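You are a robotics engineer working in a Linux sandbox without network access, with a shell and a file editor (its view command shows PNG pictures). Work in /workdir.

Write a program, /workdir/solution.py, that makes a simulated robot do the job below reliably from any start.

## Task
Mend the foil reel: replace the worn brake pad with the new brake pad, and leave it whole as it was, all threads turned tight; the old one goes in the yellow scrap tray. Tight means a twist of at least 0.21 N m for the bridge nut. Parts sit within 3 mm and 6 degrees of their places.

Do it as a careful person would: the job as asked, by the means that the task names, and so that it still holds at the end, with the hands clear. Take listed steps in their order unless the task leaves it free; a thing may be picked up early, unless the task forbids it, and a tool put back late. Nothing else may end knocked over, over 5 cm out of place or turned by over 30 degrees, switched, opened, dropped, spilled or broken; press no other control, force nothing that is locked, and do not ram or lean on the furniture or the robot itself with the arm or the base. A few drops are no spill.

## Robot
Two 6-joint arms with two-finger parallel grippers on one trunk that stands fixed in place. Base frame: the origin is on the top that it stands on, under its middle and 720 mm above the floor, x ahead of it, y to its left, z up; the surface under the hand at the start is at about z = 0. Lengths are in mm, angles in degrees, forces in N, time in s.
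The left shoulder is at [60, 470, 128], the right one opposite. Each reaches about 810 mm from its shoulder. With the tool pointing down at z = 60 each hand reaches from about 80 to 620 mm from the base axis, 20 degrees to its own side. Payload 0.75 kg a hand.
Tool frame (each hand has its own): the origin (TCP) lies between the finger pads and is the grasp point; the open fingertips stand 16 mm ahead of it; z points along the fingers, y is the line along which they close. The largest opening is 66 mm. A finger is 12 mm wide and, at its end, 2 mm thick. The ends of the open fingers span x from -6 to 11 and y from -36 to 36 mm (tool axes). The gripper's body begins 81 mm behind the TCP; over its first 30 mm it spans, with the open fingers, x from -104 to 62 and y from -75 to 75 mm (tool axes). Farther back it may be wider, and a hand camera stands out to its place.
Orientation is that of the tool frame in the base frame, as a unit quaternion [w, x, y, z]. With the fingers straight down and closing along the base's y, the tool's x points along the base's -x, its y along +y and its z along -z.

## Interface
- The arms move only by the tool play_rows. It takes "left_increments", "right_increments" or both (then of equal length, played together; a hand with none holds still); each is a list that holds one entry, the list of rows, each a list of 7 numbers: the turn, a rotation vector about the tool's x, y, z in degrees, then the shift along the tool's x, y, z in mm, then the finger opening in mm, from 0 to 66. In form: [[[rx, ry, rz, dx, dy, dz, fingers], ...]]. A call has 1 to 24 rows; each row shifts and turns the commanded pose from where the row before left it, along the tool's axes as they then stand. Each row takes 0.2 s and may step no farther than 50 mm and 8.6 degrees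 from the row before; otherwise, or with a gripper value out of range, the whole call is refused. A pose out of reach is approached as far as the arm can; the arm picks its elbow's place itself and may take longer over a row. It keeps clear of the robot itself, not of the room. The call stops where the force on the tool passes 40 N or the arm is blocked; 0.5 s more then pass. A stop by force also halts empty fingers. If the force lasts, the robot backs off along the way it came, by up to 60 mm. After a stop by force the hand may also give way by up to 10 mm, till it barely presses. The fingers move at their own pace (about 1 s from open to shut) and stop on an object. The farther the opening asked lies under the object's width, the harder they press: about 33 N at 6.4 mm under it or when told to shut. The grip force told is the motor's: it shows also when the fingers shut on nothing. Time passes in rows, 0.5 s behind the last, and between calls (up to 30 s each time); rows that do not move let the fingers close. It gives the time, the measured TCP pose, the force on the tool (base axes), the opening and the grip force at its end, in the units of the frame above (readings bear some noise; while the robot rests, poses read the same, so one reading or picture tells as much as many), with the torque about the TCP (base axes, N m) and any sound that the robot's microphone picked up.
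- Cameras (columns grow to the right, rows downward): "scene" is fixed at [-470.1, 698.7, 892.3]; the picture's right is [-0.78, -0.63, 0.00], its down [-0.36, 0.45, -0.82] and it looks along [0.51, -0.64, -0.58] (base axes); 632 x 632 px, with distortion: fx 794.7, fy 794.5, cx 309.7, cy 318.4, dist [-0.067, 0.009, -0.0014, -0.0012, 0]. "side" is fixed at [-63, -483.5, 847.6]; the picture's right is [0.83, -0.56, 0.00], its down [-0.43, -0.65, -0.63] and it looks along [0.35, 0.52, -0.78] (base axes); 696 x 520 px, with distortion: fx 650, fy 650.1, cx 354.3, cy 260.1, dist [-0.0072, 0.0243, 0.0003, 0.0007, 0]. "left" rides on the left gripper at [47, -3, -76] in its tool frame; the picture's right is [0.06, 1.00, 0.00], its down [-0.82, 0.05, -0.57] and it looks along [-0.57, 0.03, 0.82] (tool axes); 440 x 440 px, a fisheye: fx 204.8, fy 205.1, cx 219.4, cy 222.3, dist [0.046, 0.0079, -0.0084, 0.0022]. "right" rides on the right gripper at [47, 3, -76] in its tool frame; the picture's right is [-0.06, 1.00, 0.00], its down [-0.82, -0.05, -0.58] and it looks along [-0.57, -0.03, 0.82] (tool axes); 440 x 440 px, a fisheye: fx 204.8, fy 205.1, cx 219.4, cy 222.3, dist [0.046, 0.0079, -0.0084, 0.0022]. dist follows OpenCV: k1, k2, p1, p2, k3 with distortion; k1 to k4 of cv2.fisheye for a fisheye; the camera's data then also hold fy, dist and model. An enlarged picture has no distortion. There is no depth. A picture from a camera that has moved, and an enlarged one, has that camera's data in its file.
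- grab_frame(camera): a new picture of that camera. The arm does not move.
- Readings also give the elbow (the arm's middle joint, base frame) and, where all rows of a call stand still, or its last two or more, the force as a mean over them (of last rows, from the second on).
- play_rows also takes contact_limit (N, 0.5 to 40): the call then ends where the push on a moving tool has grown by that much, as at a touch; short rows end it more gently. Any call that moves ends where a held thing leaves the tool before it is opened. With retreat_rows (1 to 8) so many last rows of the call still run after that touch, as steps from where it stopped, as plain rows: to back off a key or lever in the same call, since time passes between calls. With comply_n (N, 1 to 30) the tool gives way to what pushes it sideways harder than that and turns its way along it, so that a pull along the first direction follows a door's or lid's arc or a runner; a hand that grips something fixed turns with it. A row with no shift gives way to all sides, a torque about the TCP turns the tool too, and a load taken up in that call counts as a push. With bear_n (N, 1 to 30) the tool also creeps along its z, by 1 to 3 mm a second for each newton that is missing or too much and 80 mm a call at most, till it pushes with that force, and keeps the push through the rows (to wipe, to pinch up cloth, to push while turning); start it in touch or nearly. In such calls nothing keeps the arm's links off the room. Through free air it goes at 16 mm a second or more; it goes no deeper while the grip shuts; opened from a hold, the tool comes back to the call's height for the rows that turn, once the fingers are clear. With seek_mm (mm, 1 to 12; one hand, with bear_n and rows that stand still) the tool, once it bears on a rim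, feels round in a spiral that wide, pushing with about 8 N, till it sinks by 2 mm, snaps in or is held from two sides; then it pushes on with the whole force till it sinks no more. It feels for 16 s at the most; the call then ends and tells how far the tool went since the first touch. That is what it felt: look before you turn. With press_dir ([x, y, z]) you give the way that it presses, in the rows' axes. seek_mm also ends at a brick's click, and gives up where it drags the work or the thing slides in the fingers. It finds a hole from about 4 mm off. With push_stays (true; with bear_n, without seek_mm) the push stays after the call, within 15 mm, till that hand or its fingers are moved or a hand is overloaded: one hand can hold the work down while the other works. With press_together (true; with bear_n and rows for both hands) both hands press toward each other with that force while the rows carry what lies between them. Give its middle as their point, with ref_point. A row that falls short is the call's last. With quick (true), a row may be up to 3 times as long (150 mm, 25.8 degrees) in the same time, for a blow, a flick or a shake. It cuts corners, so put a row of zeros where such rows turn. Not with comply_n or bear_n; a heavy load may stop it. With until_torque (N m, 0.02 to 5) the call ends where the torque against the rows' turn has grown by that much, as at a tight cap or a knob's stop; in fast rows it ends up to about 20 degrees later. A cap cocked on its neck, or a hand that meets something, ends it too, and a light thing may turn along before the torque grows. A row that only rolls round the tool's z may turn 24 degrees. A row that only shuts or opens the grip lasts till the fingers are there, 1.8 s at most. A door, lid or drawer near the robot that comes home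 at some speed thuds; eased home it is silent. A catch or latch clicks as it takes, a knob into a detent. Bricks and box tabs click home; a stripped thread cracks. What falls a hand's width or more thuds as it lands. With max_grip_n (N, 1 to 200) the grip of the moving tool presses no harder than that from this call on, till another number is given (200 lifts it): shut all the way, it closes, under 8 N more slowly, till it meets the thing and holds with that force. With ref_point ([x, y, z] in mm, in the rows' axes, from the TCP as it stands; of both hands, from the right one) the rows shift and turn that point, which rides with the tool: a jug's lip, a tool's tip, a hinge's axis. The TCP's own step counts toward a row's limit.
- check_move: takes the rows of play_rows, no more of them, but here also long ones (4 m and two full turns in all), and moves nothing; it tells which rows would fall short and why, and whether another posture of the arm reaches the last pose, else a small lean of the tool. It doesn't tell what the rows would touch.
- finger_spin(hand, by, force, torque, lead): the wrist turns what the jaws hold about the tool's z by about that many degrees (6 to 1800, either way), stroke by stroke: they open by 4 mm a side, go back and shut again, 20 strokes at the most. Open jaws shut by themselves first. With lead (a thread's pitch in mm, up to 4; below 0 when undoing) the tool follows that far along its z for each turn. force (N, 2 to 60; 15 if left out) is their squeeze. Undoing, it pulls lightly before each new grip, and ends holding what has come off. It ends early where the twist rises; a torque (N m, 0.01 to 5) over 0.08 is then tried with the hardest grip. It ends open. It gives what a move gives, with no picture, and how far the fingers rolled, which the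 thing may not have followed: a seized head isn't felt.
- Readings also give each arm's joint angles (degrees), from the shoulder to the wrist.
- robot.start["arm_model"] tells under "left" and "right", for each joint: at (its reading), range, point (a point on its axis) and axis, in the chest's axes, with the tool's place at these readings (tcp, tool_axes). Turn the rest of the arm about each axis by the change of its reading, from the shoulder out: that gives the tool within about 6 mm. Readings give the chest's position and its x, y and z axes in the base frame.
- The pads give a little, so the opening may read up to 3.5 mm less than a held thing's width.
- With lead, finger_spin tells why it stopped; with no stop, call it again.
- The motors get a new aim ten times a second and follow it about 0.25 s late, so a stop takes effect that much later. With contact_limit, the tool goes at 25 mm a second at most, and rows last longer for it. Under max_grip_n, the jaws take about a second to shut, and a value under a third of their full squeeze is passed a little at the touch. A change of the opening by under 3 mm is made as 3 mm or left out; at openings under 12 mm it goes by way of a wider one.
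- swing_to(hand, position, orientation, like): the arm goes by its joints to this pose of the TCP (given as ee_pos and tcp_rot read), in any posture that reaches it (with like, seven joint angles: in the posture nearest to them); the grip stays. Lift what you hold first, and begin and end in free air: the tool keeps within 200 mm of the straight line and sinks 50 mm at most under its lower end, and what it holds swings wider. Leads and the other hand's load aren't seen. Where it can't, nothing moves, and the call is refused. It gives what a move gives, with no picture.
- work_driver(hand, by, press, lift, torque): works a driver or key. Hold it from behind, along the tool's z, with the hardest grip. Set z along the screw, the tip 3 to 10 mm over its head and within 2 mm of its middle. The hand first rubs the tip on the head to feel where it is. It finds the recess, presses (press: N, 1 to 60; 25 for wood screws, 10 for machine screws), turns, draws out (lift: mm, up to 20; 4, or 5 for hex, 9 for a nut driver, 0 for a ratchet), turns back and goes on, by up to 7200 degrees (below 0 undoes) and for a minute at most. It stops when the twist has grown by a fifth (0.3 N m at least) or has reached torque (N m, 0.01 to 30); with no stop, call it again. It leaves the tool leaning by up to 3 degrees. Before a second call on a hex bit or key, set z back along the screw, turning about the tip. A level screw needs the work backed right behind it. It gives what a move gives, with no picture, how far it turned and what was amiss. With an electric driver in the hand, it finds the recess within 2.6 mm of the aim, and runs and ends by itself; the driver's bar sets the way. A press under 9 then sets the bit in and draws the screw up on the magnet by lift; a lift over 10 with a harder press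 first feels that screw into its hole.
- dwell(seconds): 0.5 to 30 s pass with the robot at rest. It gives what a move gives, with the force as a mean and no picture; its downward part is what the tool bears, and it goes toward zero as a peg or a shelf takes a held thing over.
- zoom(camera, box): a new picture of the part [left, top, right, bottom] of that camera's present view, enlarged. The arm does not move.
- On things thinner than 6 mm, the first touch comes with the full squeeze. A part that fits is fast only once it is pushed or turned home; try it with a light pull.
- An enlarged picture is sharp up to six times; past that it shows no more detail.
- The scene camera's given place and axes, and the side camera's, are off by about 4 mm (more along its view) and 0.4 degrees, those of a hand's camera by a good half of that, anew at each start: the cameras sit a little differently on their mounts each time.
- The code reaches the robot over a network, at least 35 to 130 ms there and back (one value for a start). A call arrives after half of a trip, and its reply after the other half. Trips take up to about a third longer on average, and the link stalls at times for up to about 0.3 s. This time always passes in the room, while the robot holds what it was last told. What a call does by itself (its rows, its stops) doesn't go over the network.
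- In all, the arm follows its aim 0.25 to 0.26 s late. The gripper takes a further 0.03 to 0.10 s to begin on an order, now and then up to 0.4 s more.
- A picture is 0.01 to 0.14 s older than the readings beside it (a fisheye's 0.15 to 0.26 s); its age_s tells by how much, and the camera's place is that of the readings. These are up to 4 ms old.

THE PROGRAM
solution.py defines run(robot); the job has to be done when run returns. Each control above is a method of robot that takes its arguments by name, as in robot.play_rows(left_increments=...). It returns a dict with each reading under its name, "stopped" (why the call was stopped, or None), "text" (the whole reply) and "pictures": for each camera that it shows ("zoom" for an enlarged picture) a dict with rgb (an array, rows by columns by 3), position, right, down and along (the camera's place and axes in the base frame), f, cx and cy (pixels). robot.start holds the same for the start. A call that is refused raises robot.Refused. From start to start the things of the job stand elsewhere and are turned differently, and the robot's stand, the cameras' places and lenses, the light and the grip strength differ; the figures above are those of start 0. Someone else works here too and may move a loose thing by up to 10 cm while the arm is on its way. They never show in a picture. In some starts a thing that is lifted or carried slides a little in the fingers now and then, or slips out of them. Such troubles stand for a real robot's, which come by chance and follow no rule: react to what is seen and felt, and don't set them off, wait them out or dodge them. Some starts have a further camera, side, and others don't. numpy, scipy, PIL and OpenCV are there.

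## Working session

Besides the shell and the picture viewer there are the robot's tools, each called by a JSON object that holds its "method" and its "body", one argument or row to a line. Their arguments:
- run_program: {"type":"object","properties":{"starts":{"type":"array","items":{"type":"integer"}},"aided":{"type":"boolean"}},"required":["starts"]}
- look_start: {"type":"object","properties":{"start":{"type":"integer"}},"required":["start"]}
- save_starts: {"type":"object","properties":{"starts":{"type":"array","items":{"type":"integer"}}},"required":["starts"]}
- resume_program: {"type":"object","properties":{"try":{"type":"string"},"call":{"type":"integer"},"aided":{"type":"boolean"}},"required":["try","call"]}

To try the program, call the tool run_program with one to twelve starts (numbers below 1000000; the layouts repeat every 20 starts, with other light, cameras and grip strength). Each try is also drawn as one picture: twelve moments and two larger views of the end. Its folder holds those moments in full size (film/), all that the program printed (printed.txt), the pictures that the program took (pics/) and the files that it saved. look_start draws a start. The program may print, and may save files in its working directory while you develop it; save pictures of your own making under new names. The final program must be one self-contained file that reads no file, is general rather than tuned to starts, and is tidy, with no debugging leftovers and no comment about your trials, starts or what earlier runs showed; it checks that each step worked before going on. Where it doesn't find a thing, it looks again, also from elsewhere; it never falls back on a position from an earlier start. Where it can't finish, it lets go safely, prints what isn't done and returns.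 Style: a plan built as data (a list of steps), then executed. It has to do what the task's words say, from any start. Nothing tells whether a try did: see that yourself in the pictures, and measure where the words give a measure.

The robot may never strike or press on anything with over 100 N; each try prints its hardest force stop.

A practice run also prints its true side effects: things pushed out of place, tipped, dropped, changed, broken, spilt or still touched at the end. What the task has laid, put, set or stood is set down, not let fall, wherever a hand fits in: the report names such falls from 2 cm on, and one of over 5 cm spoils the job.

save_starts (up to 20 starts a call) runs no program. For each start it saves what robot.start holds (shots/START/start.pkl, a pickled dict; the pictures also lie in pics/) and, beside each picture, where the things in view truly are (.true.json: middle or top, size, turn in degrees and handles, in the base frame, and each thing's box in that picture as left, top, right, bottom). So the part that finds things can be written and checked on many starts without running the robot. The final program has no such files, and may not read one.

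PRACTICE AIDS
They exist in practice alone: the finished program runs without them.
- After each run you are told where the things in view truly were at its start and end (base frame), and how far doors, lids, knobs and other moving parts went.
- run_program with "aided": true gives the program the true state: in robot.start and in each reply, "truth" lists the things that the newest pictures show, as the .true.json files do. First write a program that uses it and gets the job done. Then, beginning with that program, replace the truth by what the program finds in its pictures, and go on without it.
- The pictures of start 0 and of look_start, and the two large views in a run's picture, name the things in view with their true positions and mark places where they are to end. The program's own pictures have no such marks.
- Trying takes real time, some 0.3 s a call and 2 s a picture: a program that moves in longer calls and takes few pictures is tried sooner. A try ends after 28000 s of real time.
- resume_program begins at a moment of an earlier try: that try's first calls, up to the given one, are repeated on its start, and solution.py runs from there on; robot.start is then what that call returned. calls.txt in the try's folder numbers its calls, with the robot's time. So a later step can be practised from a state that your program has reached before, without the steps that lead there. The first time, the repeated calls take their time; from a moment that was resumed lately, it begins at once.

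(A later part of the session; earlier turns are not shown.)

```bash
cd /workdir; cat dev/src/f_job.py
```

```text
# ---------------------------------------------------------------- the work

TIGHT = .3  # N m, well over what the bridge nuts need


class Stroke:
    """A hand that turns a nut on its stud through an arc of stances. Angles count anticlockwise from the first."""

    def __init__(self, nut, stances):
        self.nut, self.first, self.arm, self.arc = nut, stances[0], stances[0].arm, 10 * (len(stances) - 1)
        self.hold, self.plumb = inv(self.first.tool) @ self.first.place, tilt_of(self.first.tool) > 179

    def tool(self, angle, rise=0):
        return upright(spun(self.first.place, angle), self.nut.pose[2, 3] + rise) @ inv(self.hold)

    @property
    def angle(self):
        rough = self.arm.sign * (self.arm.q[5] - self.first.hover[5])
        return rough + wrapped(yaw_of(inv(self.first.place) @ self.arm.pose @ self.hold) - rough)

    def swing(self, by, rise=0, press=0, **options):
        if self.plumb:
            return self.arm.roll(by, rise, **options)
        shares = np.linspace(0, 1, int(abs(by) / 6.5) + 2)[1:]
        goals = [self.tool(self.angle + share * by, share * rise - press) for share in shares]
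        return self.arm.move(*goals, free=self.arm.grip > self.nut.width, **options)

    def grip_at(self, angle, run_up=0):
        """Take the nut anew; gives the joints' friction as felt in a run-up with open fingers."""
        self.arm.set_grip(self.nut.open)
        self.swing(angle - run_up - self.angle)
        self.arm.settle(self.tool(self.angle), 1.2, 3)
        if run_up:
            self.swing(run_up)
        friction = self.arm.torque_about(self.nut.pose[:3, 3])
        self.arm.clamp(self.nut)
        return friction

    def turn(self, by, press=0, **options):
        """Turn the gripped nut and follow it along its thread; tells whether nothing held it up."""
        def height_after(angle):
            return np.clip(self.nut.pose[2, 3] + angle * THREAD_PITCH / 360, NUT_HOME, NUT_LOOSE)
        start = self.angle
        if press:
            self.arm.move(raised(self.arm.pose, -press), free=False)
        whole = self.swing(by, height_after(by) - self.nut.pose[2, 3], press, **options)
        self.nut.pose = upright(self.nut.pose, height_after(self.angle - start))
        log('turn', by, whole, self.angle - start, self.nut.pose[2, 3], gap(self.arm.pose, self.tool(self.angle)), self.arm.opening, self.arm.torque_about(self.nut.pose[:3, 3]), self.arm.reply[self.arm.side + '_force'], truly(self.nut))  #D
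        return whole

    def comes_off(self):
        """Pull at the nut; it is loose if it follows, or will not go back down."""
        start = self.arm.pose
        for pull in (10, 20):
            self.arm.move(raised(start, pull), step=3, free=False)
            risen = self.arm.pose[2, 3] - start[2, 3]
            log('pull', pull, risen)  #D
            if risen > 7:
                return True
            if risen < 2:
                break
        self.arm.move(raised(start, -2 * (risen > 2)), step=3, free=False)
        return self.arm.pose[2, 3] > start[2, 3] + 2

    def undo(self):
        for _ in range(4500 // self.arc):
            self.grip_at(0)
            self.turn(self.arc)
            if self.nut.pose[2, 3] > NUT_LOOSE - 1.5 and self.comes_off():
                return
        raise Trouble(f'the {self.nut.name} does not come off')

    def comes_tight(self):
        """Go on in small steps with a fresh grip, till the twist is up or the fingers begin to slip."""
        friction, twists = self.grip_at(min(self.arc - 12, self.arc / 2 + 25), -10), []
        while len(twists) < 12:
            self.turn(-4)
            twists.append(self.arm.torque_about(self.nut.pose[:3, 3]) - friction)
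            if twists[-1] > TIGHT or .8 * TIGHT < max(twists[:-2], default=0) == max(twists):
                print(f'the {self.nut.name} is tight at {max(twists):.2f} N m')
                return True
        return False

    def do_up(self):
        for _ in range(4500 // self.arc):
            self.grip_at(self.arc)
            press = 2.5 * (self.nut.pose[2, 3] > NUT_LOOSE - 2.5)
            if not self.turn(-self.arc, press, until_torque=.12) and self.comes_tight():
                return
        raise Trouble(f'the {self.nut.name} does not come tight')


class Job:
    """Each step goes by what is known of the things, so that it can be taken up again after a trouble."""

    def __init__(self, robot):
        self.robot, self.arms = robot, [Arm(robot, side) for side in ('left', 'right')]
        self.bench = Bench(self.arms)
        self.cameras = {name: None for name in robot.start['pictures'] if name not in MOUNTS}
        self.stance = None  # the one under which a hand is at work

    # -- getting about

    def go(self, arm, q):
        for mover, goal in [(other, other.home) for other in self.arms if other is not arm and other.away] + [(arm, q)]:
            mover.run_joints(self.bench.way(mover, goal))

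    def hover(self, stance):
        self.stance = None
        self.bench.tried = stance.tool
        self.go(stance.arm, stance.hover)
        self.stance = stance

    def rise(self):
        """Straight up from the work."""
        arm, top = self.stance.arm, self.stance.tool[2, 3] + self.stance.lift
        if arm.pose[2, 3] < top:
            arm.move(raised(arm.pose, top - arm.pose[2, 3]), step=8, free=arm.load is None)

    def look_from(self, arm, p, yaw):
        """A view from above the point p, or from as near to it as the hand gets."""
        obstacles, hand = self.bench.obstacles(arm), hand_bulk(arm.grip, arm.load)
        for point in np.linspace(p, arm.pose_at(arm.home)[:3, 3], 16):
            q = arm.joints_for(downward(point, yaw), None, 1)
            if q is not None and obstacles.room(hand, arm.pose_at(q)) > 8:
                self.stance = None
                self.go(arm, q)
                break
        return arm.look()

    # -- finding

    def fixed_views(self):
        views = [View(self.robot.grab_frame(camera=name)['pictures'][name]) for name in self.cameras]
        for view, pose in zip(views, self.cameras.values()):
            if pose is not None:
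                view.pose, view.doubt = pose, PLACED_CAMERA
        return views

    def spotted(self, thing, views, low, high, mistakes=()):
        views = [self.bench.blind(view, thing) for view in views]
        quality, pose = search(views, thing, self.bench.spots(thing, low, high, mistakes))
        log('search', thing.name, len(views), quality, None if pose is None else untwist(pose), truly(thing))  #D
        keep(thing, views)  #D
        return quality, pose

    def close_look(self, point, height):
        arm = self.arms[int(point[1] < 0)]
        return arm, self.look_from(arm, [point[0] + 20, point[1], height], 0)

    def borne_out(self, thing, pose):
        """Whether a look from close by shows a thing near pose."""
        xy = pose[:2, 3]
        _, view = self.close_look(xy, 105 + thing.half.max())
        quality, pose = self.spotted(thing, [view], xy - 25, xy + 25)
        if quality > .55:
            self.bench.found(thing, pose)
        return quality > .55

    def on_its_tip(self, part):
        """Whether a part that left the fingers has slid back onto its spindle or stud."""
        seat = self.bench.seat(part)
        arm, _ = self.close_look(seat[:2, 3], 190)
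        view = self.bench.blind(self.sight_reel(arm), part)
        fits = [Fit(view, part.shape, raised(seat, z), spread(.8, .8, 3, 2, 2, .3)) for z in np.arange(0, part.mouth - seat[2, 3], 6)]
        fit = max(fits, key=lambda fit: fit.support * (fit.count > 25) + .06 * (fit is fits[0]))
        note(view, fit, 'tip', part.name, gap(fit.pose, seat), truly(part))  #D
        if fit.support > .55:
            part.pose, part.where = fit.pose, 'reel' if np.linalg.norm(gap(fit.pose, seat)[:3]) < 3.5 else 'astray'
        return fit.support > .55

    def locate(self, thing, views):
        """Find a thing in these views, or else with further ones from one lookout after another."""
        bench, mistakes, fields = self.bench, [], [((0, -460), (760 if thing is self.bench.leaflet else 600, 460))]
        if thing.pose is not None:
            fields.insert(0, (thing.pose[:2, 3] - 130, thing.pose[:2, 3] + 130))
        if thing.dropped and bench.reel.distance(thing.pose[:2, 3]) < 10 and self.on_its_tip(thing):
            return
        for lookout in [None] + [(arm, (x, arm.sign * y, 230), arm.sign * yaw) for x, y, yaw in LOOKOUTS for arm in self.arms]:
            if lookout:
                views = views[-5:] + [self.look_from(*lookout)]
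            for field in fields:
                quality, pose = self.spotted(thing, views, *field, mistakes)
                if thing is bench.leaflet or thing is bench.reel:
                    if quality > .47:
                        return bench.found(thing, pose)
                elif quality > .3:
                    if self.borne_out(thing, pose):
                        return
                    mistakes.append(pose)
        raise Trouble(f'the {thing.name} is nowhere to be seen')

    def survey(self):
        bench, reel = self.bench, self.bench.reel
        for arm in self.arms:
            if arm.away:
                arm.run_joints(arm.swing([arm.q, arm.drawn_up(arm.q, 8), arm.drawn_up(arm.home, 20), arm.home]))
            if not arm.find_mount():
                print(f'the {arm.side} fingers do not show well; their camera is taken to sit as usual')
        views = self.fixed_views()
        self.locate(reel, views)
        for name, view in zip(self.cameras, views):
            fit = Fit(view, reel.shape, reel.pose, view.doubt_at(reel.pose), WIDE)
            if fit.support > .5:
                self.cameras[name] = reel.pose @ inv(fit.pose) @ view.pose
        for part in bench.parts.values():
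            if part.name != 'new pad':
                part.pose, part.where = reel.pose @ part.home, 'reel'
        views = []
        for arm in self.arms:
            for x, y, z, yaw in REEL_LOOKOUTS:
                view = self.look_from(arm, reel.pose[:3, 3] + [x, arm.sign * y, z], arm.sign * yaw)
                if not arm.learn(view, reel.shape, reel.pose):
                    raise Trouble(f'the {arm.side} hand does not see the reel')
                views.append(view)
        self.rest()
        views += self.fixed_views()
        for thing in (bench.leaflet, bench.tray, bench.parts['new pad']):
            self.locate(thing, views)

    def sight_reel(self, arm):
        """Learn from the reel where the hand is, and see how its load sits."""
        view, reel = arm.look(), self.bench.reel
        if not arm.learn(self.bench.blind(view, reel, arm), self.bench.stand, reel.pose):
            raise Trouble(f'the {arm.side} hand does not see the reel')
        if arm.load:
            arm.see_load(view)
        return view

    def sight(self, arm, thing):
        """See from close by where a thing stands; gives how far that is from where it was thought to be."""
        if thing.where == 'reel':
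            view, guess, doubt = self.sight_reel(arm), thing.pose, spread(.6, .6, 3, .5, .5, .1)
        else:
            view, guess = arm.look(), thing.pose
            if thing.where != 'astray':
                guess = upright(guess, self.bench.floor(guess[None, :2, 3])[0] * (thing is not self.bench.tray))
            doubt = spread(8, 8, 2.5, 1, 1, 6 * thing.half.any() + .1)
        fit = Fit(self.bench.blind(view, thing, arm), thing.shape, guess, doubt, NEAR if thing.where == 'reel' else WIDE)
        note(view, fit, 'sight', thing.name, gap(fit.pose, thing.pose), untwist(fit.pose), truly(thing))  #D
        if fit.support < .4:
            thing.where, thing.dropped = None, thing.where in ('reel', 'astray')
            raise Trouble(f'the {thing.name} is not where it was')
        moved_by, thing.pose = np.linalg.norm(gap(fit.pose, thing.pose)[:3]), fit.pose
        return moved_by

    # -- taking and putting

    def take(self, part, where):
        bench = self.bench
        stance = bench.taking(part, part.pose, bench.places(part, where, part.pose))
        stance = stance or bench.taking(part, part.pose, bench.relay(part, where))
        arm, hold = stance.arm, inv(stance.tool) @ part.pose
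        log('take', part.name, arm.side, stance.cost, stance.spin, yaw_of(stance.tool), 180 - tilt_of(stance.tool), stance.hover)  #D
        arm.set_grip(part.open)
        self.hover(stance)
        for height in (stance.lift, part.height - part.grip + 10):
            if height < stance.lift:
                arm.move(raised(part.pose, height) @ inv(hold))
            if part.where == 'reel':
                self.sight_reel(arm)
            elif self.sight(arm, part) > 15:
                return self.rise()
        arm.settle(raised(part.pose, height) @ inv(hold), 1, 3)
        arm.move(part.pose @ inv(hold), step=5)
        miss = arm.settle(part.pose @ inv(hold), .9, 3)
        log('at', miss, gap(arm.pose, part.pose @ inv(hold)))  #D
        arm.clamp(part)
        self.lift_off(arm, part, hold)

    def lift_off(self, arm, part, hold):
        arm.load, part.where, part.hold, part.dropped = part, 'hand', hold, False
        self.rise()
        arm.see_load(arm.look())

    def sinks(self, arm, part, place, within):
        """Lower the held part to place; tells whether it came that near to it."""
        for push in (3, 8):
            arm.move(raised(place, -push) @ inv(part.hold), step=4, free=False)
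            log('sink', place[2, 3], push, gap(arm.pose @ part.hold, place), arm.reply[arm.side + '_force'])  #D
            if (arm.pose @ part.hold)[2, 3] < place[2, 3] + within:
                return True
        return False

    def enters(self, arm, part, mouth):
        """Lower the held part onto the tip at mouth, stirring it if it catches; tells whether it went on."""
        for depth, stir in ((6.5, 0), (6.5, 3), (10, 4.5)):
            low = raised(mouth, -depth) @ inv(part.hold)
            arm.move(*[shifted(low, shift) for shift in ring(0, 0, stir, 0, 8) if stir], low, step=2, free=False)
            log('enter', depth, stir, gap(arm.pose @ part.hold, mouth), arm.reply[arm.side + '_force'], truly(part))  #D
            if (arm.pose @ part.hold)[2, 3] < mouth[2, 3] - 3.3:
                if not isinstance(part, Bar):
                    return True
                self.sight_reel(arm)
                return tilt_of(arm.pose @ part.hold) < 2.5  # an end that is caught tips it in the fingers
        return False

    def slide_on(self, arm, part, place):
        """Find the tip that the part goes onto, and lead the part down to its seat."""
        mouth, seat = raised(place, part.mouth - place[2, 3]), place[2, 3]
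        self.sight_reel(arm)
        for nudge in NUDGES:
            arm.move(shifted(mouth, (*nudge, 5)) @ inv(part.hold), step=8)
            self.sight_reel(arm)
            miss = arm.settle(shifted(mouth, (*nudge, 4)) @ inv(part.hold), .45, 14)
            log('mouth', nudge, miss, gap(arm.pose @ part.hold, mouth), truly(part))  #D
            if self.enters(arm, part, shifted(mouth, (*nudge, 0))):
                break
        else:
            raise Trouble(f'the {part.name} does not go on')
        for z in [*np.arange(part.mouth - 22, seat + 8, -20), seat]:
            if not self.sinks(arm, part, raised(place, z - seat), 2.3 if isinstance(part, Nut) else 3.5):
                raise Trouble(f'the {part.name} sticks')

    def put(self, part, where):
        bench, arm = self.bench, next(arm for arm in self.arms if arm.load is part)
        stance = bench.putting(arm, part, part.hold, bench.places(part, where, part.pose), 2)
        if not stance and where != 'table':
            where, stance = 'table', bench.putting(arm, part, part.hold, bench.relay(part, where, arm), 2)
        if not stance:
            raise Trouble(f'there is no place for the {part.name}')
        log('put', part.name, where, arm.side, stance.cost, stance.spin, untwist(stance.place), yaw_of(stance.tool), stance.hover)  #D
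        self.hover(stance)
        if where == 'reel':
            self.slide_on(arm, part, stance.place)
        else:
            if where == 'tray' and self.sight(arm, bench.tray) > 6:
                return
            arm.see_load(arm.look())
            arm.move(raised(stance.place, 18) @ inv(part.hold))
            arm.settle(raised(stance.place, 18) @ inv(part.hold), 1.2, 2)
            if not self.sinks(arm, part, stance.place, 5):
                raise Trouble(f'something is under the {part.name}')
        arm.load, part.pose, part.where = None, stance.place, where
        arm.set_grip(part.open)
        self.rise()
        if self.sight(arm, part) > 3 and where == 'reel':
            part.where = 'astray'
            raise Trouble(f'the {part.name} is not home')

    def at_nut(self, nut, end):
        """Bring a hand round a nut on its stud, at the first or the last stance of its stroke."""
        stances = self.bench.sweep(nut)
        stroke, arm = Stroke(nut, stances), stances[0].arm
        log('sweep', nut.name, arm.side, stroke.arc, 180 - tilt_of(stances[0].tool), stances[0].hover, stances[-1].hover)  #D
        arm.set_grip(nut.open)
        self.hover(stances[end])
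        self.sight(arm, nut)
        nut.pose = upright(self.bench.seat(nut), np.clip(nut.pose[2, 3], NUT_HOME, NUT_LOOSE))
        arm.move(stroke.tool(stroke.angle, 16))
        arm.settle(stroke.tool(stroke.angle, 16), 1, 3)
        arm.move(stroke.tool(stroke.angle), step=5)
        return stroke

    # -- steps

    def bring(self, name, where):
        part = self.bench.parts[name]
        for _ in range(12):
            for thing in (part, self.bench.tray):
                if thing.where is None:
                    self.locate(thing, self.fixed_views() + [arm.look() for arm in self.arms])
            if part.where == where:
                return
            if part.where == 'hand':
                self.put(part, where)
            elif part.where == 'reel' and isinstance(part, Nut):
                stroke = self.at_nut(part, 0)
                stroke.undo()
                self.lift_off(stroke.arm, part, stroke.hold)
            else:
                self.take(part, where)
        raise Trouble(f'the {name} does not get there')

    def tighten(self, name):
        self.bring(name, 'reel')
        nut = self.bench.parts[name]
        stroke = self.at_nut(nut, -1)
        stroke.do_up()
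        stroke.arm.set_grip(nut.open)
        self.rise()
        self.sight(stroke.arm, nut)
        if nut.pose[2, 3] > NUT_HOME + 2.5:
            raise Trouble(f'the {name} is not down on the bar')

    def rest(self):
        self.stance = None
        for arm in self.arms:
            if arm.away:
                arm.run_joints(self.bench.way(arm, arm.home))

    # -- troubles

    def recover(self):
        """Note what has left a hand, and get the hand at work clear."""
        for arm in self.arms:
            if arm.load:
                arm.read(self.robot.dwell(seconds=1))
            if arm.load and not arm.holds(arm.load):
                arm.load.pose, arm.load.dropped = upright(arm.pose @ arm.load.hold, 0), True
                arm.load.where = arm.load = self.bench.tried = None
        if self.bench.tried is not None:
            self.bench.failed.append(self.bench.tried)
        if self.stance:
            arm = self.stance.arm
            if not arm.load:
                arm.set_grip(min(FULL_OPEN, max(self.stance.opening, arm.grip)))
            self.rise()
        self.stance = self.bench.tried = None

    def give_up(self):
        """Set down what a hand still holds, and get both hands clear."""
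        for arm in self.arms:
            if arm.load:
                carry_out(self, ('bring', arm.load.name, 'table'))
        carry_out(self, ('rest',))


NUDGES = [(0, 0), (0, 0), (0, 0), (1.2, 0), (-1.2, 0), (0, 1.2), (0, -1.2)]
REEL_LOOKOUTS = [(10, 130, 205, 0), (10, 90, 185, -40), (10, 80, 170, 20)]  # from the reel, toward the hand's side
LOOKOUTS = [(230, 200, -60), (330, 260, 0), (200, 250, 90), (300, 120, 150), (380, 330, -100)]

PLAN = [
    ('survey',),
    ('bring', 'left nut', 'table'),
    ('bring', 'right nut', 'table'),
    ('bring', 'bridge bar', 'table'),
    ('bring', 'spring', 'table'),
    ('bring', 'flange', 'table'),
    ('bring', 'foil roll', 'table'),
    ('bring', 'hub', 'table'),
    ('bring', 'worn pad', 'tray'),
    ('bring', 'new pad', 'reel'),
    ('bring', 'hub', 'reel'),
    ('bring', 'foil roll', 'reel'),
    ('bring', 'flange', 'reel'),
    ('bring', 'spring', 'reel'),
    ('bring', 'bridge bar', 'reel'),
    ('bring', 'left nut', 'reel'),
    ('tighten', 'left nut'),
    ('bring', 'right nut', 'reel'),
    ('tighten', 'right nut'),
    ('rest',),
]


def carry_out(job, step, tries=8):
    job.bench.failed.clear()
    for attempt in range(tries):
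        try:
            if attempt:
                job.recover()
            getattr(job, step[0])(*step[1:])
            return True
        except (Trouble, job.robot.Refused) as trouble:
            print(f'{" ".join(step)}: {trouble}')
    return False


def run(robot):
    job = Job(robot)
    for i, step in enumerate(PLAN):
        if not carry_out(job, step):
            job.give_up()
            print('Not done:', '; '.join(' '.join(step) for step in PLAN[i:]))
            return
    print('The reel is mended.')
```

```bash
cd /workdir; cat dev/tail.py dev/build.py; cat solution.py; cat dev/seq.py dev/sv.py
```

```text
# ================= development tail
import sys, os, pickle
sys.path.insert(0, '/workdir/dev')
import h as H
DEV = dict(tap=None, n=0, t0=time.process_time(), f=None)
NAMES = {'reel': 'bridge bar', 'scrap tray': 'yellow', 'left nut': 'nut', 'right nut': 'nut', 'new pad': 'new brake', 'worn pad': 'worn'}

def fmt(a):
    if isinstance(a, (float, np.floating)): return f'{a:.2f}'
    if isinstance(a, np.ndarray): return '[' + ' '.join(f'{x:.1f}' for x in a.ravel()) + ']'
    return str(a)

def log(*a):
    tap = DEV['tap']
    line = (f'#{tap.n} ' if tap else '') + ' '.join(map(fmt, a))
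    if DEV['f']: DEV['f'].write(line + '\n'); DEV['f'].flush()
    elif DEV.get('echo'): sys.stdout.write(line + '\n')

def truly(thing):
    tap = DEV['tap']
    if not tap or not tap.truth: return ''
    key = NAMES.get(thing.name, thing.name)
    return 'T' + str([(t.get('centre'), t.get('yaw'), t.get('tilt')) for t in tap.truth if key in t['name']])

def note(view, fit, *a):
    DEV['n'] += 1
    tap = DEV['tap']; name = f'{tap.n if tap else 0:04d}_{a[0]}'
    log(*a, f'sup {fit.support:.2f} n {fit.count}')
    if tap:
        os.makedirs('fits', exist_ok=True)
        cv2.imwrite(f'fits/{name}.jpg', H.draw(view, [fit], 2)[:, :, ::-1], [1, 80])
        pickle.dump((a, dict(view.__dict__, rgb=None), cv2.imencode('.png', tap.pic['rgb'])[1], fit.pose), open(f'fits/{name}.pkl', 'wb'))

def trace(arm, attempt, miss, size):
    if DEV['tap']:
        with open('settle.txt', 'a') as f: f.write(' '.join(f'{x:.3f}' for x in [DEV['tap'].n, arm.sign, attempt, arm.load is not None, size, *miss, *arm.aim, *arm.q, *arm.trail]) + '\n')

def keep(thing, views):
    pass

_print = print
def print(*a):
    _print(*a); log('PRINT', *a)

def run(robot):
    robot = DEV['tap'] = H.Tap(robot); DEV['f'] = open('log.txt', 'w')
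    first, job = 0, None
    if RESUME:
        first, job = H.load(robot, RESUME)
        exec(PATCH)
    job = job or Job(robot)
    for i, step in list(enumerate(PLAN))[first:STOP]:
        log('=====', i, step, 't', job.arms[0].reply['time_s'], job.arms[1].reply['time_s'], 'cpu', time.process_time() - DEV['t0'])
        ok = carry_out(job, step)
        if not ok:
            print('Not done:', '; '.join(' '.join(step) for step in PLAN[i:]))
            job.give_up()
            return
        H.save(robot, f'{i + 1:02d}', (i + 1, job))
    print('The reel is mended.' if STOP is None else 'stopped as asked', 'cpu', round(time.process_time() - DEV['t0']))
"""build.py [final] [resume=PATH] [stop=N] [patch=CODE]"""
import glob,sys,re
src=''.join(open(f).read() for f in sorted(glob.glob('/workdir/dev/src/*.py')))
o=dict(a.split('=',1) for a in sys.argv[1:] if '=' in a)
dev=src+open('/workdir/dev/tail.py').read()+f"\nRESUME={o.get('resume')!r}\nSTOP={o.get('stop')}\nPATCH={o.get('patch','')!r}\n"
open('/workdir/dev/lib.py','w').write(dev)
if 'final' in sys.argv:
    open('/workdir/solution.py','w').write(''.join(l for l in src.splitlines(True) if not l.rstrip().endswith('#D')))
elif 'lib' not in sys.argv:
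    open('/workdir/solution.py','w').write("import sys; sys.path.insert(0,'/workdir/dev')\nfrom lib import run\n")
import sys; sys.path.insert(0,'/workdir/dev')
from lib import run
import sys,re
run,a,b,side=sys.argv[1],int(sys.argv[2]),int(sys.argv[3]),sys.argv[4]
for blk in open(f'/workdir/runs/{run}/tap.txt').read().split('== ')[1:]:
    n=int(blk.split()[0])
    if a<=n<=b:
        g=lambda k:(re.search(rf'{side}_{k}: (.*)',blk) or [0,''])[1]
        print(blk.split('\n')[0][:70].replace('_increments','').replace('stopped=None',''),(re.search(r'time_s: (.*)',blk) or [0,''])[1],g('ee_pos'),g('joint angles'),g('force'),g('opening'))
# survey views of a run, rebuilt
import sys,glob,json,pickle; sys.path.insert(0,'/workdir/dev')
from lib import *
import lf
def loadview(f):
    a,vd,png,pose=pickle.load(open(f,'rb'))
    v=View(dict(f=1,cx=0,cy=0,right=[1,0,0],down=[0,1,0],along=[0,0,1],position=[0,0,0],rgb=cv2.imdecode(png,1))); rgb=v.rgb; v.__dict__.update(vd); v.rgb=rgb
    return a,v,pose
def survey_views(run):
    run='/workdir/runs/'+run; n,job=H.load(None,run+'/ck_01.pkl') if 0 else (int(open(run+'/checkpoints.txt').readline().split()[-1]),H.load(None,run+'/ck_01.pkl')[1])
    W=job.bench.reel.pose; V=[]
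    for f in sorted(glob.glob(run+'/fits/*_learn.pkl')):
        if int(f.split('/')[-1][:4])<=n:
            a,v,pose=loadview(f); v.pose=W@inv(pose)@v.pose; v.doubt=PLACED_CAMERA; V.append(v)
    for cam,pose in job.cameras.items():
        f=sorted(glob.glob(run+f'/pics/*_{cam}.json'))[2]; d=json.load(open(f)); d['rgb']=cv2.imread(f[:-4]+'png')[:,:,::-1]; v=View(d)
        if pose is not None: v.pose,v.doubt=pose,PLACED_CAMERA
        V.append(v)
    s=int(run.split('start')[1])%20; d=lf.truth(s); M=W@inv(lf.tpose(d['bridge bar']))
    return job,V,{k:M@lf.tpose(o) for k,o in d.items()}
if __name__=='__main__':
    job,V,T=survey_views('022_start6'); b=job.bench; b.tray.where=None
    for v in V: b.blind(v,b.tray)
    P=T['yellow scrap tray']; ims=[]
    for v in V:
        f=Fit(v,b.tray.shape,P,spread(10,10,.3,.1,.1,7)+v.doubt_at(P),WIDE); g=Fit(v,b.tray.shape,b.tray.pose,spread(10,10,.3,.1,.1,7)+v.doubt_at(P),WIDE)
        sys.stdout.write(f'{f.support:.2f} {f.count} {gap(f.pose,P)} | {g.support:.2f} {g.count}\n'); ims.append(cv2.resize(H.draw(v,[f],2),(640,640)))
    H.montage(ims,4,'/workdir/pics/t1.png')
```

```bash
cd /workdir; for s in 111 108 114; do echo == $s; cat runs/023_start$s/printed.txt | cut -c1-200 | head -70; done; ls runs/023_start111
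```

```text
== 111
survey: the reel is nowhere to be seen
survey: the reel is nowhere to be seen
survey: the reel is nowhere to be seen
bring foil roll table: the left arm was stopped in row 9 (left hand): the held thing left the tool
bring hub table: the left arm was stopped in row 7 (left hand): the held thing left the tool
the left nut is tight at 0.41 N m
the right nut is tight at 0.31 N m
The reel is mended. cpu 260
== 108
bring right nut table: the right arm was stopped in row 6 (right hand): the held thing left the tool
bring flange reel: the flange is not where it was
bring flange reel: the left arm has no free way
bring flange reel: the left arm has no free way
the left nut is tight at 0.30 N m
the right nut is tight at 0.39 N m
The reel is mended. cpu 81
== 114
bring new pad reel: the new pad is not home
bring new pad reel: the left arm was stopped in row 9 (left hand): the held thing left the tool
bring bridge bar reel: the bridge bar is not where it was
the left nut is tight at 0.44 N m
the right nut is tight at 0.33 N m
The reel is mended. cpu 48
calls.txt
checkpoints.txt
ck_01.pkl
ck_02.pkl
ck_03.pkl
ck_04.pkl
ck_05.pkl
ck_06.pkl
ck_07.pkl
ck_08.pkl
ck_09.pkl
ck_10.pkl
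ck_11.pkl
ck_12.pkl
ck_13.pkl
ck_14.pkl
ck_15.pkl
ck_16.pkl
ck_17.pkl
ck_18.pkl
ck_19.pkl
ck_20.pkl
film
film.png
fits
log.txt
pics
printed.txt
settle.txt
solution.py
tap.txt
```

```bash
cd /workdir; head -70 runs/023_start111/log.txt | cut -c1-220; ls runs/023_start111/pics | head -30
```

```text
#0 ===== 0 ('survey',) t 0.00 0.00 cpu 0.10
#2 mount left 0.83 [0.8 -0.4 0.1 -0.0 0.1 0.1]
#4 mount right 0.86 [1.7 -0.7 -3.4 -0.0 0.1 -0.0]
#6 search reel 2 0.44 [235.1 45.9 0.0 0.0 0.0 -0.1] T[([230.0, 50.0, 117.0], -90.0, 0)]
#8 search reel 3 0.44 [235.1 45.9 0.0 0.0 0.0 -0.1] T[([230.0, 50.0, 117.0], -90.0, 0)]
#11 search reel 4 0.44 [235.1 45.9 0.0 0.0 0.0 -0.1] T[([230.0, 50.0, 117.0], -90.0, 0)]
#14 search reel 5 0.45 [235.1 45.9 0.0 0.0 0.0 -0.2] T[([230.0, 50.0, 117.0], -90.0, 0)]
#17 search reel 6 0.35 [238.3 77.0 0.0 0.0 0.0 -2.4] T[([230.0, 50.0, 117.0], -90.0, 0)]
#20 search reel 6 0.35 [238.3 77.0 0.0 0.0 0.0 -2.4] T[([230.0, 50.0, 117.0], -90.0, 0)]
#23 search reel 6 0.35 [238.3 77.0 0.0 0.0 0.0 -2.4] T[([230.0, 50.0, 117.0], -90.0, 0)]
#27 search reel 6 0.25 [154.8 -26.0 0.0 0.0 0.0 -86.2] T[([230.0, 50.0, 117.0], -90.0, 0)]
#32 search reel 6 0.31 [167.2 -20.1 0.0 0.0 0.0 -88.6] T[([230.0, 50.0, 117.0], -90.0, 0)]
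#36 search reel 6 0.31 [167.2 -20.1 0.0 0.0 0.0 -88.6] T[([230.0, 50.0, 117.0], -90.0, 0)]
#39 search reel 6 0.31 [167.1 -16.5 0.0 -0.0 -0.0 -92.4] T[([230.0, 50.0, 117.0], -90.0, 0)]
#39 PRINT survey: the reel is nowhere to be seen
#40 mount left 0.82 [0.8 -0.5 0.0 -0.0 0.1 0.1]
#42 mount right 0.86 [1.7 -0.7 -3.4 0.0 0.1 -0.0]
#44 search reel 2 0.33 [235.3 45.6 0.0 0.0 0.0 -0.1] T[([230.0, 50.0, 117.0], -90.0, 0)]
#46 search reel 3 0.34 [249.6 64.7 0.0 0.0 0.0 -2.7] T[([230.0, 50.0, 117.0], -90.0, 0)]
#49 search reel 4 0.33 [235.3 45.6 0.0 0.0 0.0 -0.1] T[([230.0, 50.0, 117.0], -90.0, 0)]
#52 search reel 5 0.35 [238.4 77.1 0.0 0.0 0.0 -2.5] T[([230.0, 50.0, 117.0], -90.0, 0)]
#55 search reel 6 0.35 [238.4 77.1 0.0 0.0 0.0 -2.5] T[([230.0, 50.0, 117.0], -90.0, 0)]
#58 search reel 6 0.35 [238.4 77.1 0.0 0.0 0.0 -2.5] T[([230.0, 50.0, 117.0], -90.0, 0)]
#61 search reel 6 0.35 [238.4 77.1 0.0 0.0 0.0 -2.5] T[([230.0, 50.0, 117.0], -90.0, 0)]
#65 search reel 6 0.25 [152.8 -30.4 0.0 0.0 0.0 -86.2] T[([230.0, 50.0, 117.0], -90.0, 0)]
#70 search reel 6 0.25 [164.9 -16.9 0.0 0.0 0.0 84.0] T[([230.0, 50.0, 117.0], -90.0, 0)]
#74 search reel 6 0.31 [163.1 -21.0 0.0 0.0 0.0 -87.4] T[([230.0, 50.0, 117.0], -90.0, 0)]
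#77 search reel 6 0.31 [168.5 -16.3 0.0 -0.0 -0.0 -92.6] T[([230.0, 50.0, 117.0], -90.0, 0)]
#77 PRINT survey: the reel is nowhere to be seen
#78 mount left 0.83 [0.8 -0.4 0.0 -0.0 0.0 0.1]
#80 mount right 0.86 [1.7 -0.7 -3.4 0.0 0.1 -0.0]
#82 search reel 2 0.33 [235.0 46.0 0.0 0.0 0.0 -0.1] T[([230.0, 50.0, 117.0], -90.0, 0)]
#84 search reel 3 0.34 [249.3 64.1 0.0 0.0 0.0 -2.7] T[([230.0, 50.0, 117.0], -90.0, 0)]
#87 search reel 4 0.33 [235.0 46.0 0.0 0.0 0.0 -0.1] T[([230.0, 50.0, 117.0], -90.0, 0)]
#90 search reel 5 0.35 [238.4 77.1 0.0 0.0 0.0 -2.5] T[([230.0, 50.0, 117.0], -90.0, 0)]
#93 search reel 6 0.35 [238.4 77.1 0.0 0.0 0.0 -2.5] T[([230.0, 50.0, 117.0], -90.0, 0)]
#96 search reel 6 0.35 [238.4 77.1 0.0 0.0 0.0 -2.5] T[([230.0, 50.0, 117.0], -90.0, 0)]
#99 search reel 6 0.35 [238.4 77.1 0.0 0.0 0.0 -2.5] T[([230.0, 50.0, 117.0], -90.0, 0)]
#103 search reel 6 0.22 [162.1 15.8 0.0 0.0 0.0 50.3] T[([230.0, 50.0, 117.0], -90.0, 0)]
#108 search reel 6 0.31 [166.5 -17.1 0.0 0.0 0.0 -89.7] T[([230.0, 50.0, 117.0], -90.0, 0)]
#112 search reel 6 0.31 [166.5 -17.1 0.0 0.0 0.0 -89.7] T[([230.0, 50.0, 117.0], -90.0, 0)]
#115 search reel 6 0.33 [168.7 -18.9 0.0 -0.0 -0.0 -91.4] T[([230.0, 50.0, 117.0], -90.0, 0)]
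#115 PRINT survey: the reel is nowhere to be seen
#116 mount left 0.84 [0.8 -0.4 0.1 -0.0 0.0 0.1]
#118 mount right 0.86 [1.7 -0.7 -3.4 0.0 0.1 -0.0]
#120 search reel 2 0.46 [235.5 45.5 0.0 0.0 0.0 -0.2] T[([230.0, 50.0, 117.0], -90.0, 0)]
#122 search reel 3 0.34 [249.2 65.0 0.0 0.0 0.0 -2.7] T[([230.0, 50.0, 117.0], -90.0, 0)]
#125 search reel 4 0.46 [235.5 45.5 0.0 0.0 0.0 -0.2] T[([230.0, 50.0, 117.0], -90.0, 0)]
#128 search reel 5 0.52 [238.3 76.9 0.0 0.0 0.0 -2.5] T[([230.0, 50.0, 117.0], -90.0, 0)]
#130 learn left [8.3 -10.8 -13.1 3.6 -4.0 -0.4] sup 0.69 n 672
#132 learn left [5.0 -2.7 5.0 -0.2 -0.2 -0.1] sup 0.74 n 357
#134 learn left [0.4 0.2 -0.3 0.3 0.1 0.1] sup 0.75 n 494
#137 learn right [-9.4 -36.9 -2.0 -1.2 0.4 4.7] sup 0.69 n 619
#139 learn right [-3.3 -1.0 -1.1 -0.0 -0.0 -0.0] sup 0.73 n 442
#141 learn right [-1.7 0.1 -0.5 -0.1 0.2 0.0] sup 0.67 n 486
#144 search leaflet 8 0.79 [509.0 -34.1 0.0 0.0 0.0 -3.5] T[([505.0, -45.0, 133.0], -92.0, 0)]
#144 search scrap tray 8 0.80 [147.0 -123.8 0.0 0.0 0.0 -34.3] T[(None, -122.0, None), ([147.0, -157.0, 14.0], -122.0, 0)]
#146 search scrap tray 1 0.86 [146.0 -127.8 0.0 0.0 0.0 -34.5] T[(None, -122.0, None), ([147.0, -157.0, 14.0], -122.0, 0)]
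#146 search new pad 8 0.62 [443.9 264.9 0.0 0.0 0.0 0.1] T[([425.0, 246.0, 5.0], 99.0, 0)]
#149 search new pad 1 0.77 [440.7 273.4 0.0 0.0 0.0 0.0] T[([425.0, 246.0, 5.0], 99.0, 0)]
#149 ===== 1 ('bring', 'left nut', 'table') t 518.90 515.90 cpu 232.64
#149 sweep left nut left 320 0.00 [65.3 5.8 94.3 -5.4 80.3 -157.2] [65.3 5.8 94.3 -5.4 80.3 162.8]
#150 way 1 1 [1, 1] [17.5, 15.5]
#153 learn left [-0.0 -0.2 1.0 -0.0 0.3 0.0] sup 0.69 n 254
#153 sight left nut [0.4 -0.4 0.9 0.2 0.3 0.0] [242.2 156.4 122.9 0.2 0.3 -2.5] T[([230.0, 130.0, 129.0], -90.0, 0), ([230.0, -30.0, 129.0], -90.0, 0)] sup 0.75 n 57
#159 clamp left nut 26.30 32.70
#160 turn 320 True 319.29 124.02 [-0.1 -0.8 -0.8 -0.1 -0.2 -0.0] 26.30 -0.09 [3.1, -6.6, -0.4] T[([230.0, 130.0, 130.0], -130.0, 0), ([230.0, -30.0, 129.0], -90.0, 0)]
#165 clamp left nut 26.90 32.50
#166 turn 320 True 319.37 125.13 [-0.2 0.3 -0.2 -0.0 -0.1 -0.0] 26.90 -0.14 [1.4, -3.7, -0.6] T[([230.0, 130.0, 131.0], -171.0, 0), ([230.0, -30.0, 129.0], -90.0, 0)]
#169 clamp left nut 26.40 32.60
000_left.json
000_left.png
000_right.json
000_right.png
000_scene.json
000_scene.png
000_side.json
000_side.png
002_left.json
002_left.png
005_right.json
005_right.png
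006_scene.json
006_scene.png
007_side.json
007_side.png
010_left.json
010_left.png
014_right.json
014_right.png
018_left.json
018_left.png
022_right.json
022_right.png
026_left.json
026_left.png
030_right.json
030_right.png
036_left.json
036_left.png
```

```bash
cd /workdir; grep -n -B12 -A22 "no free way" runs/023_start108/log.txt | cut -c1-240 | head -80
```

```text
217-#366 sight flange [-0.3 0.8 0.1 -0.3 0.3 0.0] [357.0 243.9 -0.0 -0.0 -0.0 0.0] T[([433.0, 199.0, 7.0], -93.0, 0)] sup 0.09 n 114
218-#366 PRINT bring flange reel: the flange is not where it was
219-#371 search flange 4 0.58 [425.2 205.2 0.0 0.0 0.0 0.3] T[([433.0, 199.0, 7.0], -93.0, 0)]
220-#373 search flange 1 0.84 [436.3 198.3 0.0 0.0 0.0 0.0] T[([433.0, 199.0, 7.0], -93.0, 0)]
221-#373 take flange left 4.53 50 50.02 8.00 [32.4 25.9 80.0 6.2 78.0 84.1]
222-#373 way 1 1 [19, 1] [8.6, 5.8]
223-#375 sight flange [-0.1 0.3 -0.2 -0.2 -0.4 -0.0] [436.1 198.5 -0.2 -0.2 -0.4 0.0] T[([433.0, 199.0, 7.0], -93.0, 0)] sup 0.80 n 126
224-#377 sight flange [-0.0 -0.1 0.3 0.5 0.1 0.0] [436.1 198.4 0.1 0.3 -0.2 0.0] T[([433.0, 199.0, 7.0], -93.0, 0)] sup 0.78 n 116
225-#381 at 0.94 [-0.1 -0.5 -1.6 -0.0 0.1 -0.0]
226-#382 clamp flange 26.60 33.00
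227-#384 load flange [0.3 0.5 1.1 0.6 -0.4 -0.0] [435.6 197.1 69.5 0.6 -0.6 -0.2] T[([433.0, 198.0, 77.0], -93.0, 0)] sup 0.79 n 96
228-#384 put flange reel left 2.39 0 [179.9 -50.1 82.0 0.0 0.0 -0.1] 49.87 [73.8 34.5 50.0 5.2 93.0 128.0]
229:#384 PRINT bring flange reel: the left arm has no free way
230-#385 put flange reel left 2.48 -20 [179.9 -50.1 82.0 0.0 0.0 -20.1] 29.87 [73.3 38.0 43.8 6.5 98.5 108.2]
231:#385 PRINT bring flange reel: the left arm has no free way
232-#386 put flange reel left 4.20 20 [179.9 -50.1 82.0 0.0 0.0 19.9] 69.87 [74.7 32.1 54.2 3.0 88.9 148.5]
233-#386 way 1 1 [1, 11] [2.8, 25.5]
234-#388 learn left [0.1 -0.1 0.1 0.0 0.0 0.0] sup 0.77 n 302
235-#388 load flange [0.0 0.0 0.0 0.1 -0.1 0.0] [179.3 -51.1 148.3 0.4 -0.9 19.7] T[([179.0, -51.0, 156.0], -70.0, 1)] sup 0.78 n 92
236-#390 learn left [0.0 0.2 0.0 0.1 0.0 -0.0] sup 0.73 n 368
237-#390 load flange [0.0 0.0 0.0 -0.1 0.2 0.0] [178.9 -53.0 126.0 -0.3 -0.3 20.0] T[([179.0, -53.0, 134.0], -69.0, 1)] sup 0.81 n 92
238-#393 mouth (0, 0) 0.52 [-0.4 0.4 3.7 -0.0 0.3 -0.1] T[([180.0, -50.0, 133.0], -70.0, 1)]
239-#394 enter 6.50 0 [0.2 -0.2 -3.9 0.0 0.0 -0.0] [-0.9, 4.7, 1.5] T[([181.0, -51.0, 125.0], -69.0, 1)]
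240-#395 sink 99.00 3 [-0.0 -0.2 0.9 -0.1 -0.1 -0.4] [0.9, -0.4, 4.0]
241-#396 sink 82.00 3 [-0.2 -0.3 0.1 -0.0 0.0 -0.3] [0.1, -1.5, 2.4]
242-#399 learn left [0.1 0.3 -0.1 0.0 0.0 0.0] sup 0.76 n 488
243-#399 sight flange [0.2 -0.3 -0.7 -0.1 -0.1 -0.0] [180.1 -50.4 81.3 -0.1 -0.1 19.9] T[([180.0, -50.0, 89.0], -70.0, 0)] sup 0.76 n 105
244-#399 ===== 13 ('bring', 'spring', 'reel') t 697.50 572.60 cpu 75.60
245-#399 take spring left 6.50 30 30.00 7.09 [48.8 -1.2 119.4 5.7 66.0 79.1]
246-#402 sight spring [0.1 -0.3 -0.2 -0.2 0.1 0.0] [241.7 220.1 -0.8 0.3 -0.7 0.0] T[([238.0, 220.0, 8.0], -90.0, 0)] sup 0.77 n 63
247-#404 sight spring [0.0 -0.3 1.4 -0.0 0.5 0.0] [241.8 219.8 0.6 0.3 -0.2 0.0] T[([238.0, 220.0, 8.0], -90.0, 0)] sup 0.76 n 64
248-#409 at 0.84 [0.8 -0.2 -0.0 0.1 0.0 -0.5]
249-#410 clamp spring 17.50 22.50
250-#412 load spring [-0.1 -0.1 -0.4 0.5 -0.9 0.0] [239.7 221.1 69.0 0.8 -1.1 -0.4] T[([236.0, 222.0, 76.0], -89.0, 0)] sup 0.61 n 53
251-#412 put spring reel left 3.47 0 [179.9 -50.1 96.0 0.0 0.0 -0.1] 29.87 [73.1 37.9 44.2 6.8 98.2 108.0]
252-#414 learn left [0.1 0.3 0.3 0.1 -0.0 -0.1] sup 0.79 n 382
253-#414 load spring [-0.2 -0.1 0.3 -0.3 0.6 -0.0] [179.0 -49.4 143.6 0.4 0.5 -0.3] T[([179.0, -50.0, 152.0], -89.0, 1)] sup 0.69 n 53
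```

```bash
cd /workdir; grep -n -B22 -A42 "is not home" runs/023_start114/log.txt | cut -c1-240 | head -100
```

```text
143-#282 ===== 9 ('bring', 'new pad', 'reel') t 403.50 469.30 cpu 30.21
144-#282 take new pad left 11.24 80 80.00 17.00 [60.9 29.9 75.2 11.2 61.8 135.3]
145-#286 sight new pad [-0.2 1.1 3.4 -0.2 0.0 0.0] [294.6 -16.8 3.4 -0.2 0.0 0.0] T[([291.0, -18.0, 5.0], 24.0, 0)] sup 0.60 n 87
146-#288 sight new pad [0.4 0.9 -2.8 -0.6 -0.1 0.0] [295.0 -15.9 0.7 -0.8 -0.1 0.0] T[([291.0, -18.0, 5.0], 24.0, 0)] sup 0.66 n 86
147-#293 at 0.66 [0.5 -0.1 -0.8 -0.4 -0.2 -0.1]
148-#294 clamp new pad 48.30 32.50
149-#296 load new pad [-0.1 -0.5 0.7 -3.0 0.6 -0.0] [292.5 -13.0 65.3 -3.4 1.0 0.1] T[([289.0, -15.0, 69.0], 24.0, 1)] sup 0.67 n 73
150-#296 put new pad reel left 6.42 -20 [183.8 1.1 18.0 0.0 0.0 -19.9] 60.10 [71.3 18.2 78.0 9.9 74.4 128.3]
151-#296 way 1 1 [2, 1] [33.6, 25.5]
152-#298 learn left [0.3 0.2 -0.3 0.1 0.0 -0.0] sup 0.67 n 374
153-#298 load new pad [0.0 -0.3 0.7 -1.8 0.2 -0.0] [181.8 1.3 150.9 -1.9 0.2 -20.3] T[([178.0, 0.0, 153.0], 3.0, 4)] sup 0.69 n 81
154-#300 learn left [-0.6 0.6 0.0 0.1 0.1 -0.0] sup 0.68 n 430
155-#300 load new pad [0.0 0.0 -0.0 0.1 -0.1 -0.0] [184.3 2.3 122.7 0.6 0.2 -19.7] T[([181.0, 1.0, 125.0], 4.0, 6)] sup 0.70 n 83
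156-#306 mouth (0, 0) 0.31 [-0.0 0.3 4.1 -0.2 0.0 0.5] T[([180.0, 1.0, 128.0], 4.0, 6)]
157-#307 enter 6.50 0 [-0.0 -0.1 -5.4 -0.1 0.1 0.1] [-0.6, -0.6, 3.0] T[([180.0, 0.0, 118.0], 4.0, 6)]
158-#308 sink 99.00 3 [0.1 -0.7 -0.8 -0.0 0.1 0.1] [-0.4, -0.6, 2.9]
159-#309 sink 79.00 3 [-0.1 -0.4 -1.3 -0.1 0.1 0.2] [0.1, -1.1, 3.2]
160-#310 sink 59.00 3 [0.4 -0.8 -1.1 0.0 0.1 0.3] [-0.8, 0.0, 2.4]
161-#311 sink 39.00 3 [0.2 -0.7 -0.9 0.1 0.2 0.3] [-1.5, -0.3, 3.1]
162-#312 sink 18.00 3 [0.3 -0.9 3.1 -0.4 0.2 0.1] [-0.1, 1.8, 8.6]
163-#315 learn left [0.2 -0.2 0.1 0.0 0.0 -0.0] sup 0.69 n 521
164-#315 sight new pad [0.3 -0.6 4.3 0.0 0.0 0.0] [184.1 0.5 22.3 0.0 0.0 -19.9] T[([180.0, 0.0, 23.0], 4.0, 0)] sup 0.80 n 81
165:#315 PRINT bring new pad reel: the new pad is not home
166-#316 take new pad left 15.41 -90 -109.90 17.00 [71.6 15.8 81.8 10.2 69.0 -42.2]
167-#319 sight new pad [1.2 3.3 -2.1 -0.8 0.3 0.0] [185.3 3.8 20.2 -0.9 0.2 -19.9] T[([180.0, 0.0, 23.0], 4.0, 0)] sup 0.75 n 91
168-#321 sight new pad [-0.8 -2.8 -2.4 0.5 -0.5 0.0] [184.6 1.1 17.8 -0.3 -0.2 -19.9] T[([180.0, 0.0, 23.0], 4.0, 0)] sup 0.76 n 85
169-#327 at 1.14 [-0.0 0.9 -1.5 -0.0 0.2 -0.2]
170-#328 clamp new pad 48.60 32.50
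171-#329 PRINT bring new pad reel: the left arm was stopped in row 9 (left hand): the held thing left the tool
172-#339 learn left [0.0 0.6 -0.2 0.1 -0.0 0.1] sup 0.73 n 557
173-#339 tip new pad [-0.3 -0.1 3.6 -0.1 0.1 -0.0] T[([180.0, 0.0, 23.0], 4.0, 0)] sup 0.83 n 80
174-#339 take new pad right 15.98 110 110.10 16.91 [70.7 15.8 81.8 11.8 70.0 -44.1]
175-#342 sight new pad [1.9 -0.9 -2.4 1.0 0.2 -0.0] [185.4 0.1 19.2 0.9 0.3 0.1] T[([180.0, 0.0, 23.0], 4.0, 0)] sup 0.80 n 90
176-#344 sight new pad [-1.3 -0.0 -1.9 -0.6 -0.5 -0.0] [184.2 0.1 17.4 0.3 -0.2 0.1] T[([180.0, 0.0, 23.0], 4.0, 0)] sup 0.78 n 87
177-#346 at 0.88 [-0.3 -0.7 -0.9 -0.1 -0.1 -0.2]
178-#347 clamp new pad 48.60 32.60
179-#349 load new pad [-0.0 0.4 1.3 -1.0 -0.3 0.0] [180.5 0.1 147.3 -1.2 -0.1 0.6] T[([177.0, -1.0, 153.0], 5.0, 1)] sup 0.72 n 98
180-#349 put new pad reel right 5.93 70 [183.8 1.1 18.0 0.0 0.0 70.1] -179.90 [68.1 31.1 58.1 17.2 97.7 -112.7]
181-#351 learn right [0.9 -0.2 -0.0 0.3 0.1 -0.1] sup 0.69 n 541
182-#351 load new pad [-0.1 -0.0 0.9 1.8 0.9 0.0] [182.0 3.3 147.4 0.6 2.3 70.8] T[([179.0, 2.0, 152.0], 75.0, 1)] sup 0.52 n 98
183-#353 learn right [0.4 -0.2 0.0 0.1 -0.0 -0.0] sup 0.67 n 504
184-#353 load new pad [-0.1 0.1 -0.3 -0.1 0.1 -0.0] [183.7 2.9 121.2 -0.3 0.7 70.3] T[([181.0, 2.0, 126.0], 74.0, 1)] sup 0.53 n 97
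185-#358 mouth (0, 0) 0.23 [0.0 -0.2 4.7 0.2 -0.0 0.1] T[([182.0, 0.0, 131.0], 74.0, 1)]
186-#359 enter 6.50 0 [-1.2 -0.7 -4.8 0.1 0.3 0.1] [-0.4, 3.8, 3.2] T[([180.0, -1.0, 121.0], 74.0, 1)]
187-#360 sink 99.00 3 [-1.3 -1.1 -0.3 0.3 0.3 0.1] [0.1, 2.6, 3.5]
188-#361 sink 79.00 3 [-0.7 -0.8 -1.1 -0.0 0.3 0.1] [-0.5, 0.7, 3.4]
189-#362 sink 59.00 3 [-1.2 -1.3 -0.9 0.0 0.2 0.2] [0.8, 2.4, 3.1]
190-#363 sink 39.00 3 [-1.2 -1.6 -0.1 0.2 0.1 0.4] [-0.1, 1.9, 3.1]
191-#364 sink 18.00 3 [-1.5 -1.7 0.1 0.2 0.1 0.3] [0.7, 1.6, 5.2]
192-#367 learn right [0.4 0.2 -0.1 0.1 0.1 -0.1] sup 0.66 n 537
193-#367 sight new pad [0.7 -0.6 2.1 0.0 0.3 0.0] [184.5 0.5 20.1 0.2 0.2 70.1] T[([180.0, 0.0, 23.0], 74.0, 0)] sup 0.72 n 88
194-#367 ===== 10 ('bring', 'hub', 'reel') t 550.80 591.30 cpu 34.90
195-#367 take hub right 2.78 0 -0.00 7.75 [10.7 -8.0 121.8 1.2 74.5 8.5]
196-#368 way 1 1 [2, 1] [23.8, 39.8]
197-#371 sight hub [1.3 1.3 -0.1 0.0 0.0 -0.0] [320.7 -416.7 1.9 -0.7 -0.2 -0.0] T[([316.0, -417.0, 27.0], -90.0, 0)] sup 0.81 n 123
198-#373 sight hub [0.1 0.3 -0.9 0.0 0.2 -0.0] [320.8 -416.4 1.0 -0.7 -0.1 -0.0] T[([316.0, -417.0, 27.0], -90.0, 0)] sup 0.74 n 120
199-#377 at 0.38 [0.2 0.0 0.7 -0.1 0.3 0.3]
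200-#378 clamp hub 23.20 28.70
201-#380 load hub [-0.4 -0.1 -0.5 -0.1 -0.1 0.0] [318.7 -416.3 67.4 -0.7 0.4 -0.2] T[([315.0, -417.0, 93.0], -91.0, 0)] sup 0.64 n 91
202-#380 put hub reel right 0.10 0 [183.8 1.1 27.0 0.0 0.0 0.1] 0.10 [71.6 28.5 55.3 8.3 98.8 70.6]
203-#380 way 2 1 [2, 1] [40.5, 25.5]
204-#382 learn right [-0.1 -0.1 -0.4 -0.1 -0.1 0.1] sup 0.69 n 442
205-#382 load hub [0.2 0.2 -0.2 0.3 0.1 0.0] [187.5 -1.3 146.0 -0.8 -0.4 -0.2] T[([183.0, -2.0, 173.0], -91.0, 1)] sup 0.73 n 91
206-#384 learn right [-0.2 -0.1 0.0 -0.1 0.0 0.0] sup 0.71 n 407
207-#384 load hub [-0.2 -0.1 0.2 -0.1 0.1 0.0] [185.6 3.1 123.6 0.0 0.0 0.0] T[([182.0, 2.0, 151.0], -90.0, 1)] sup 0.78 n 91
```

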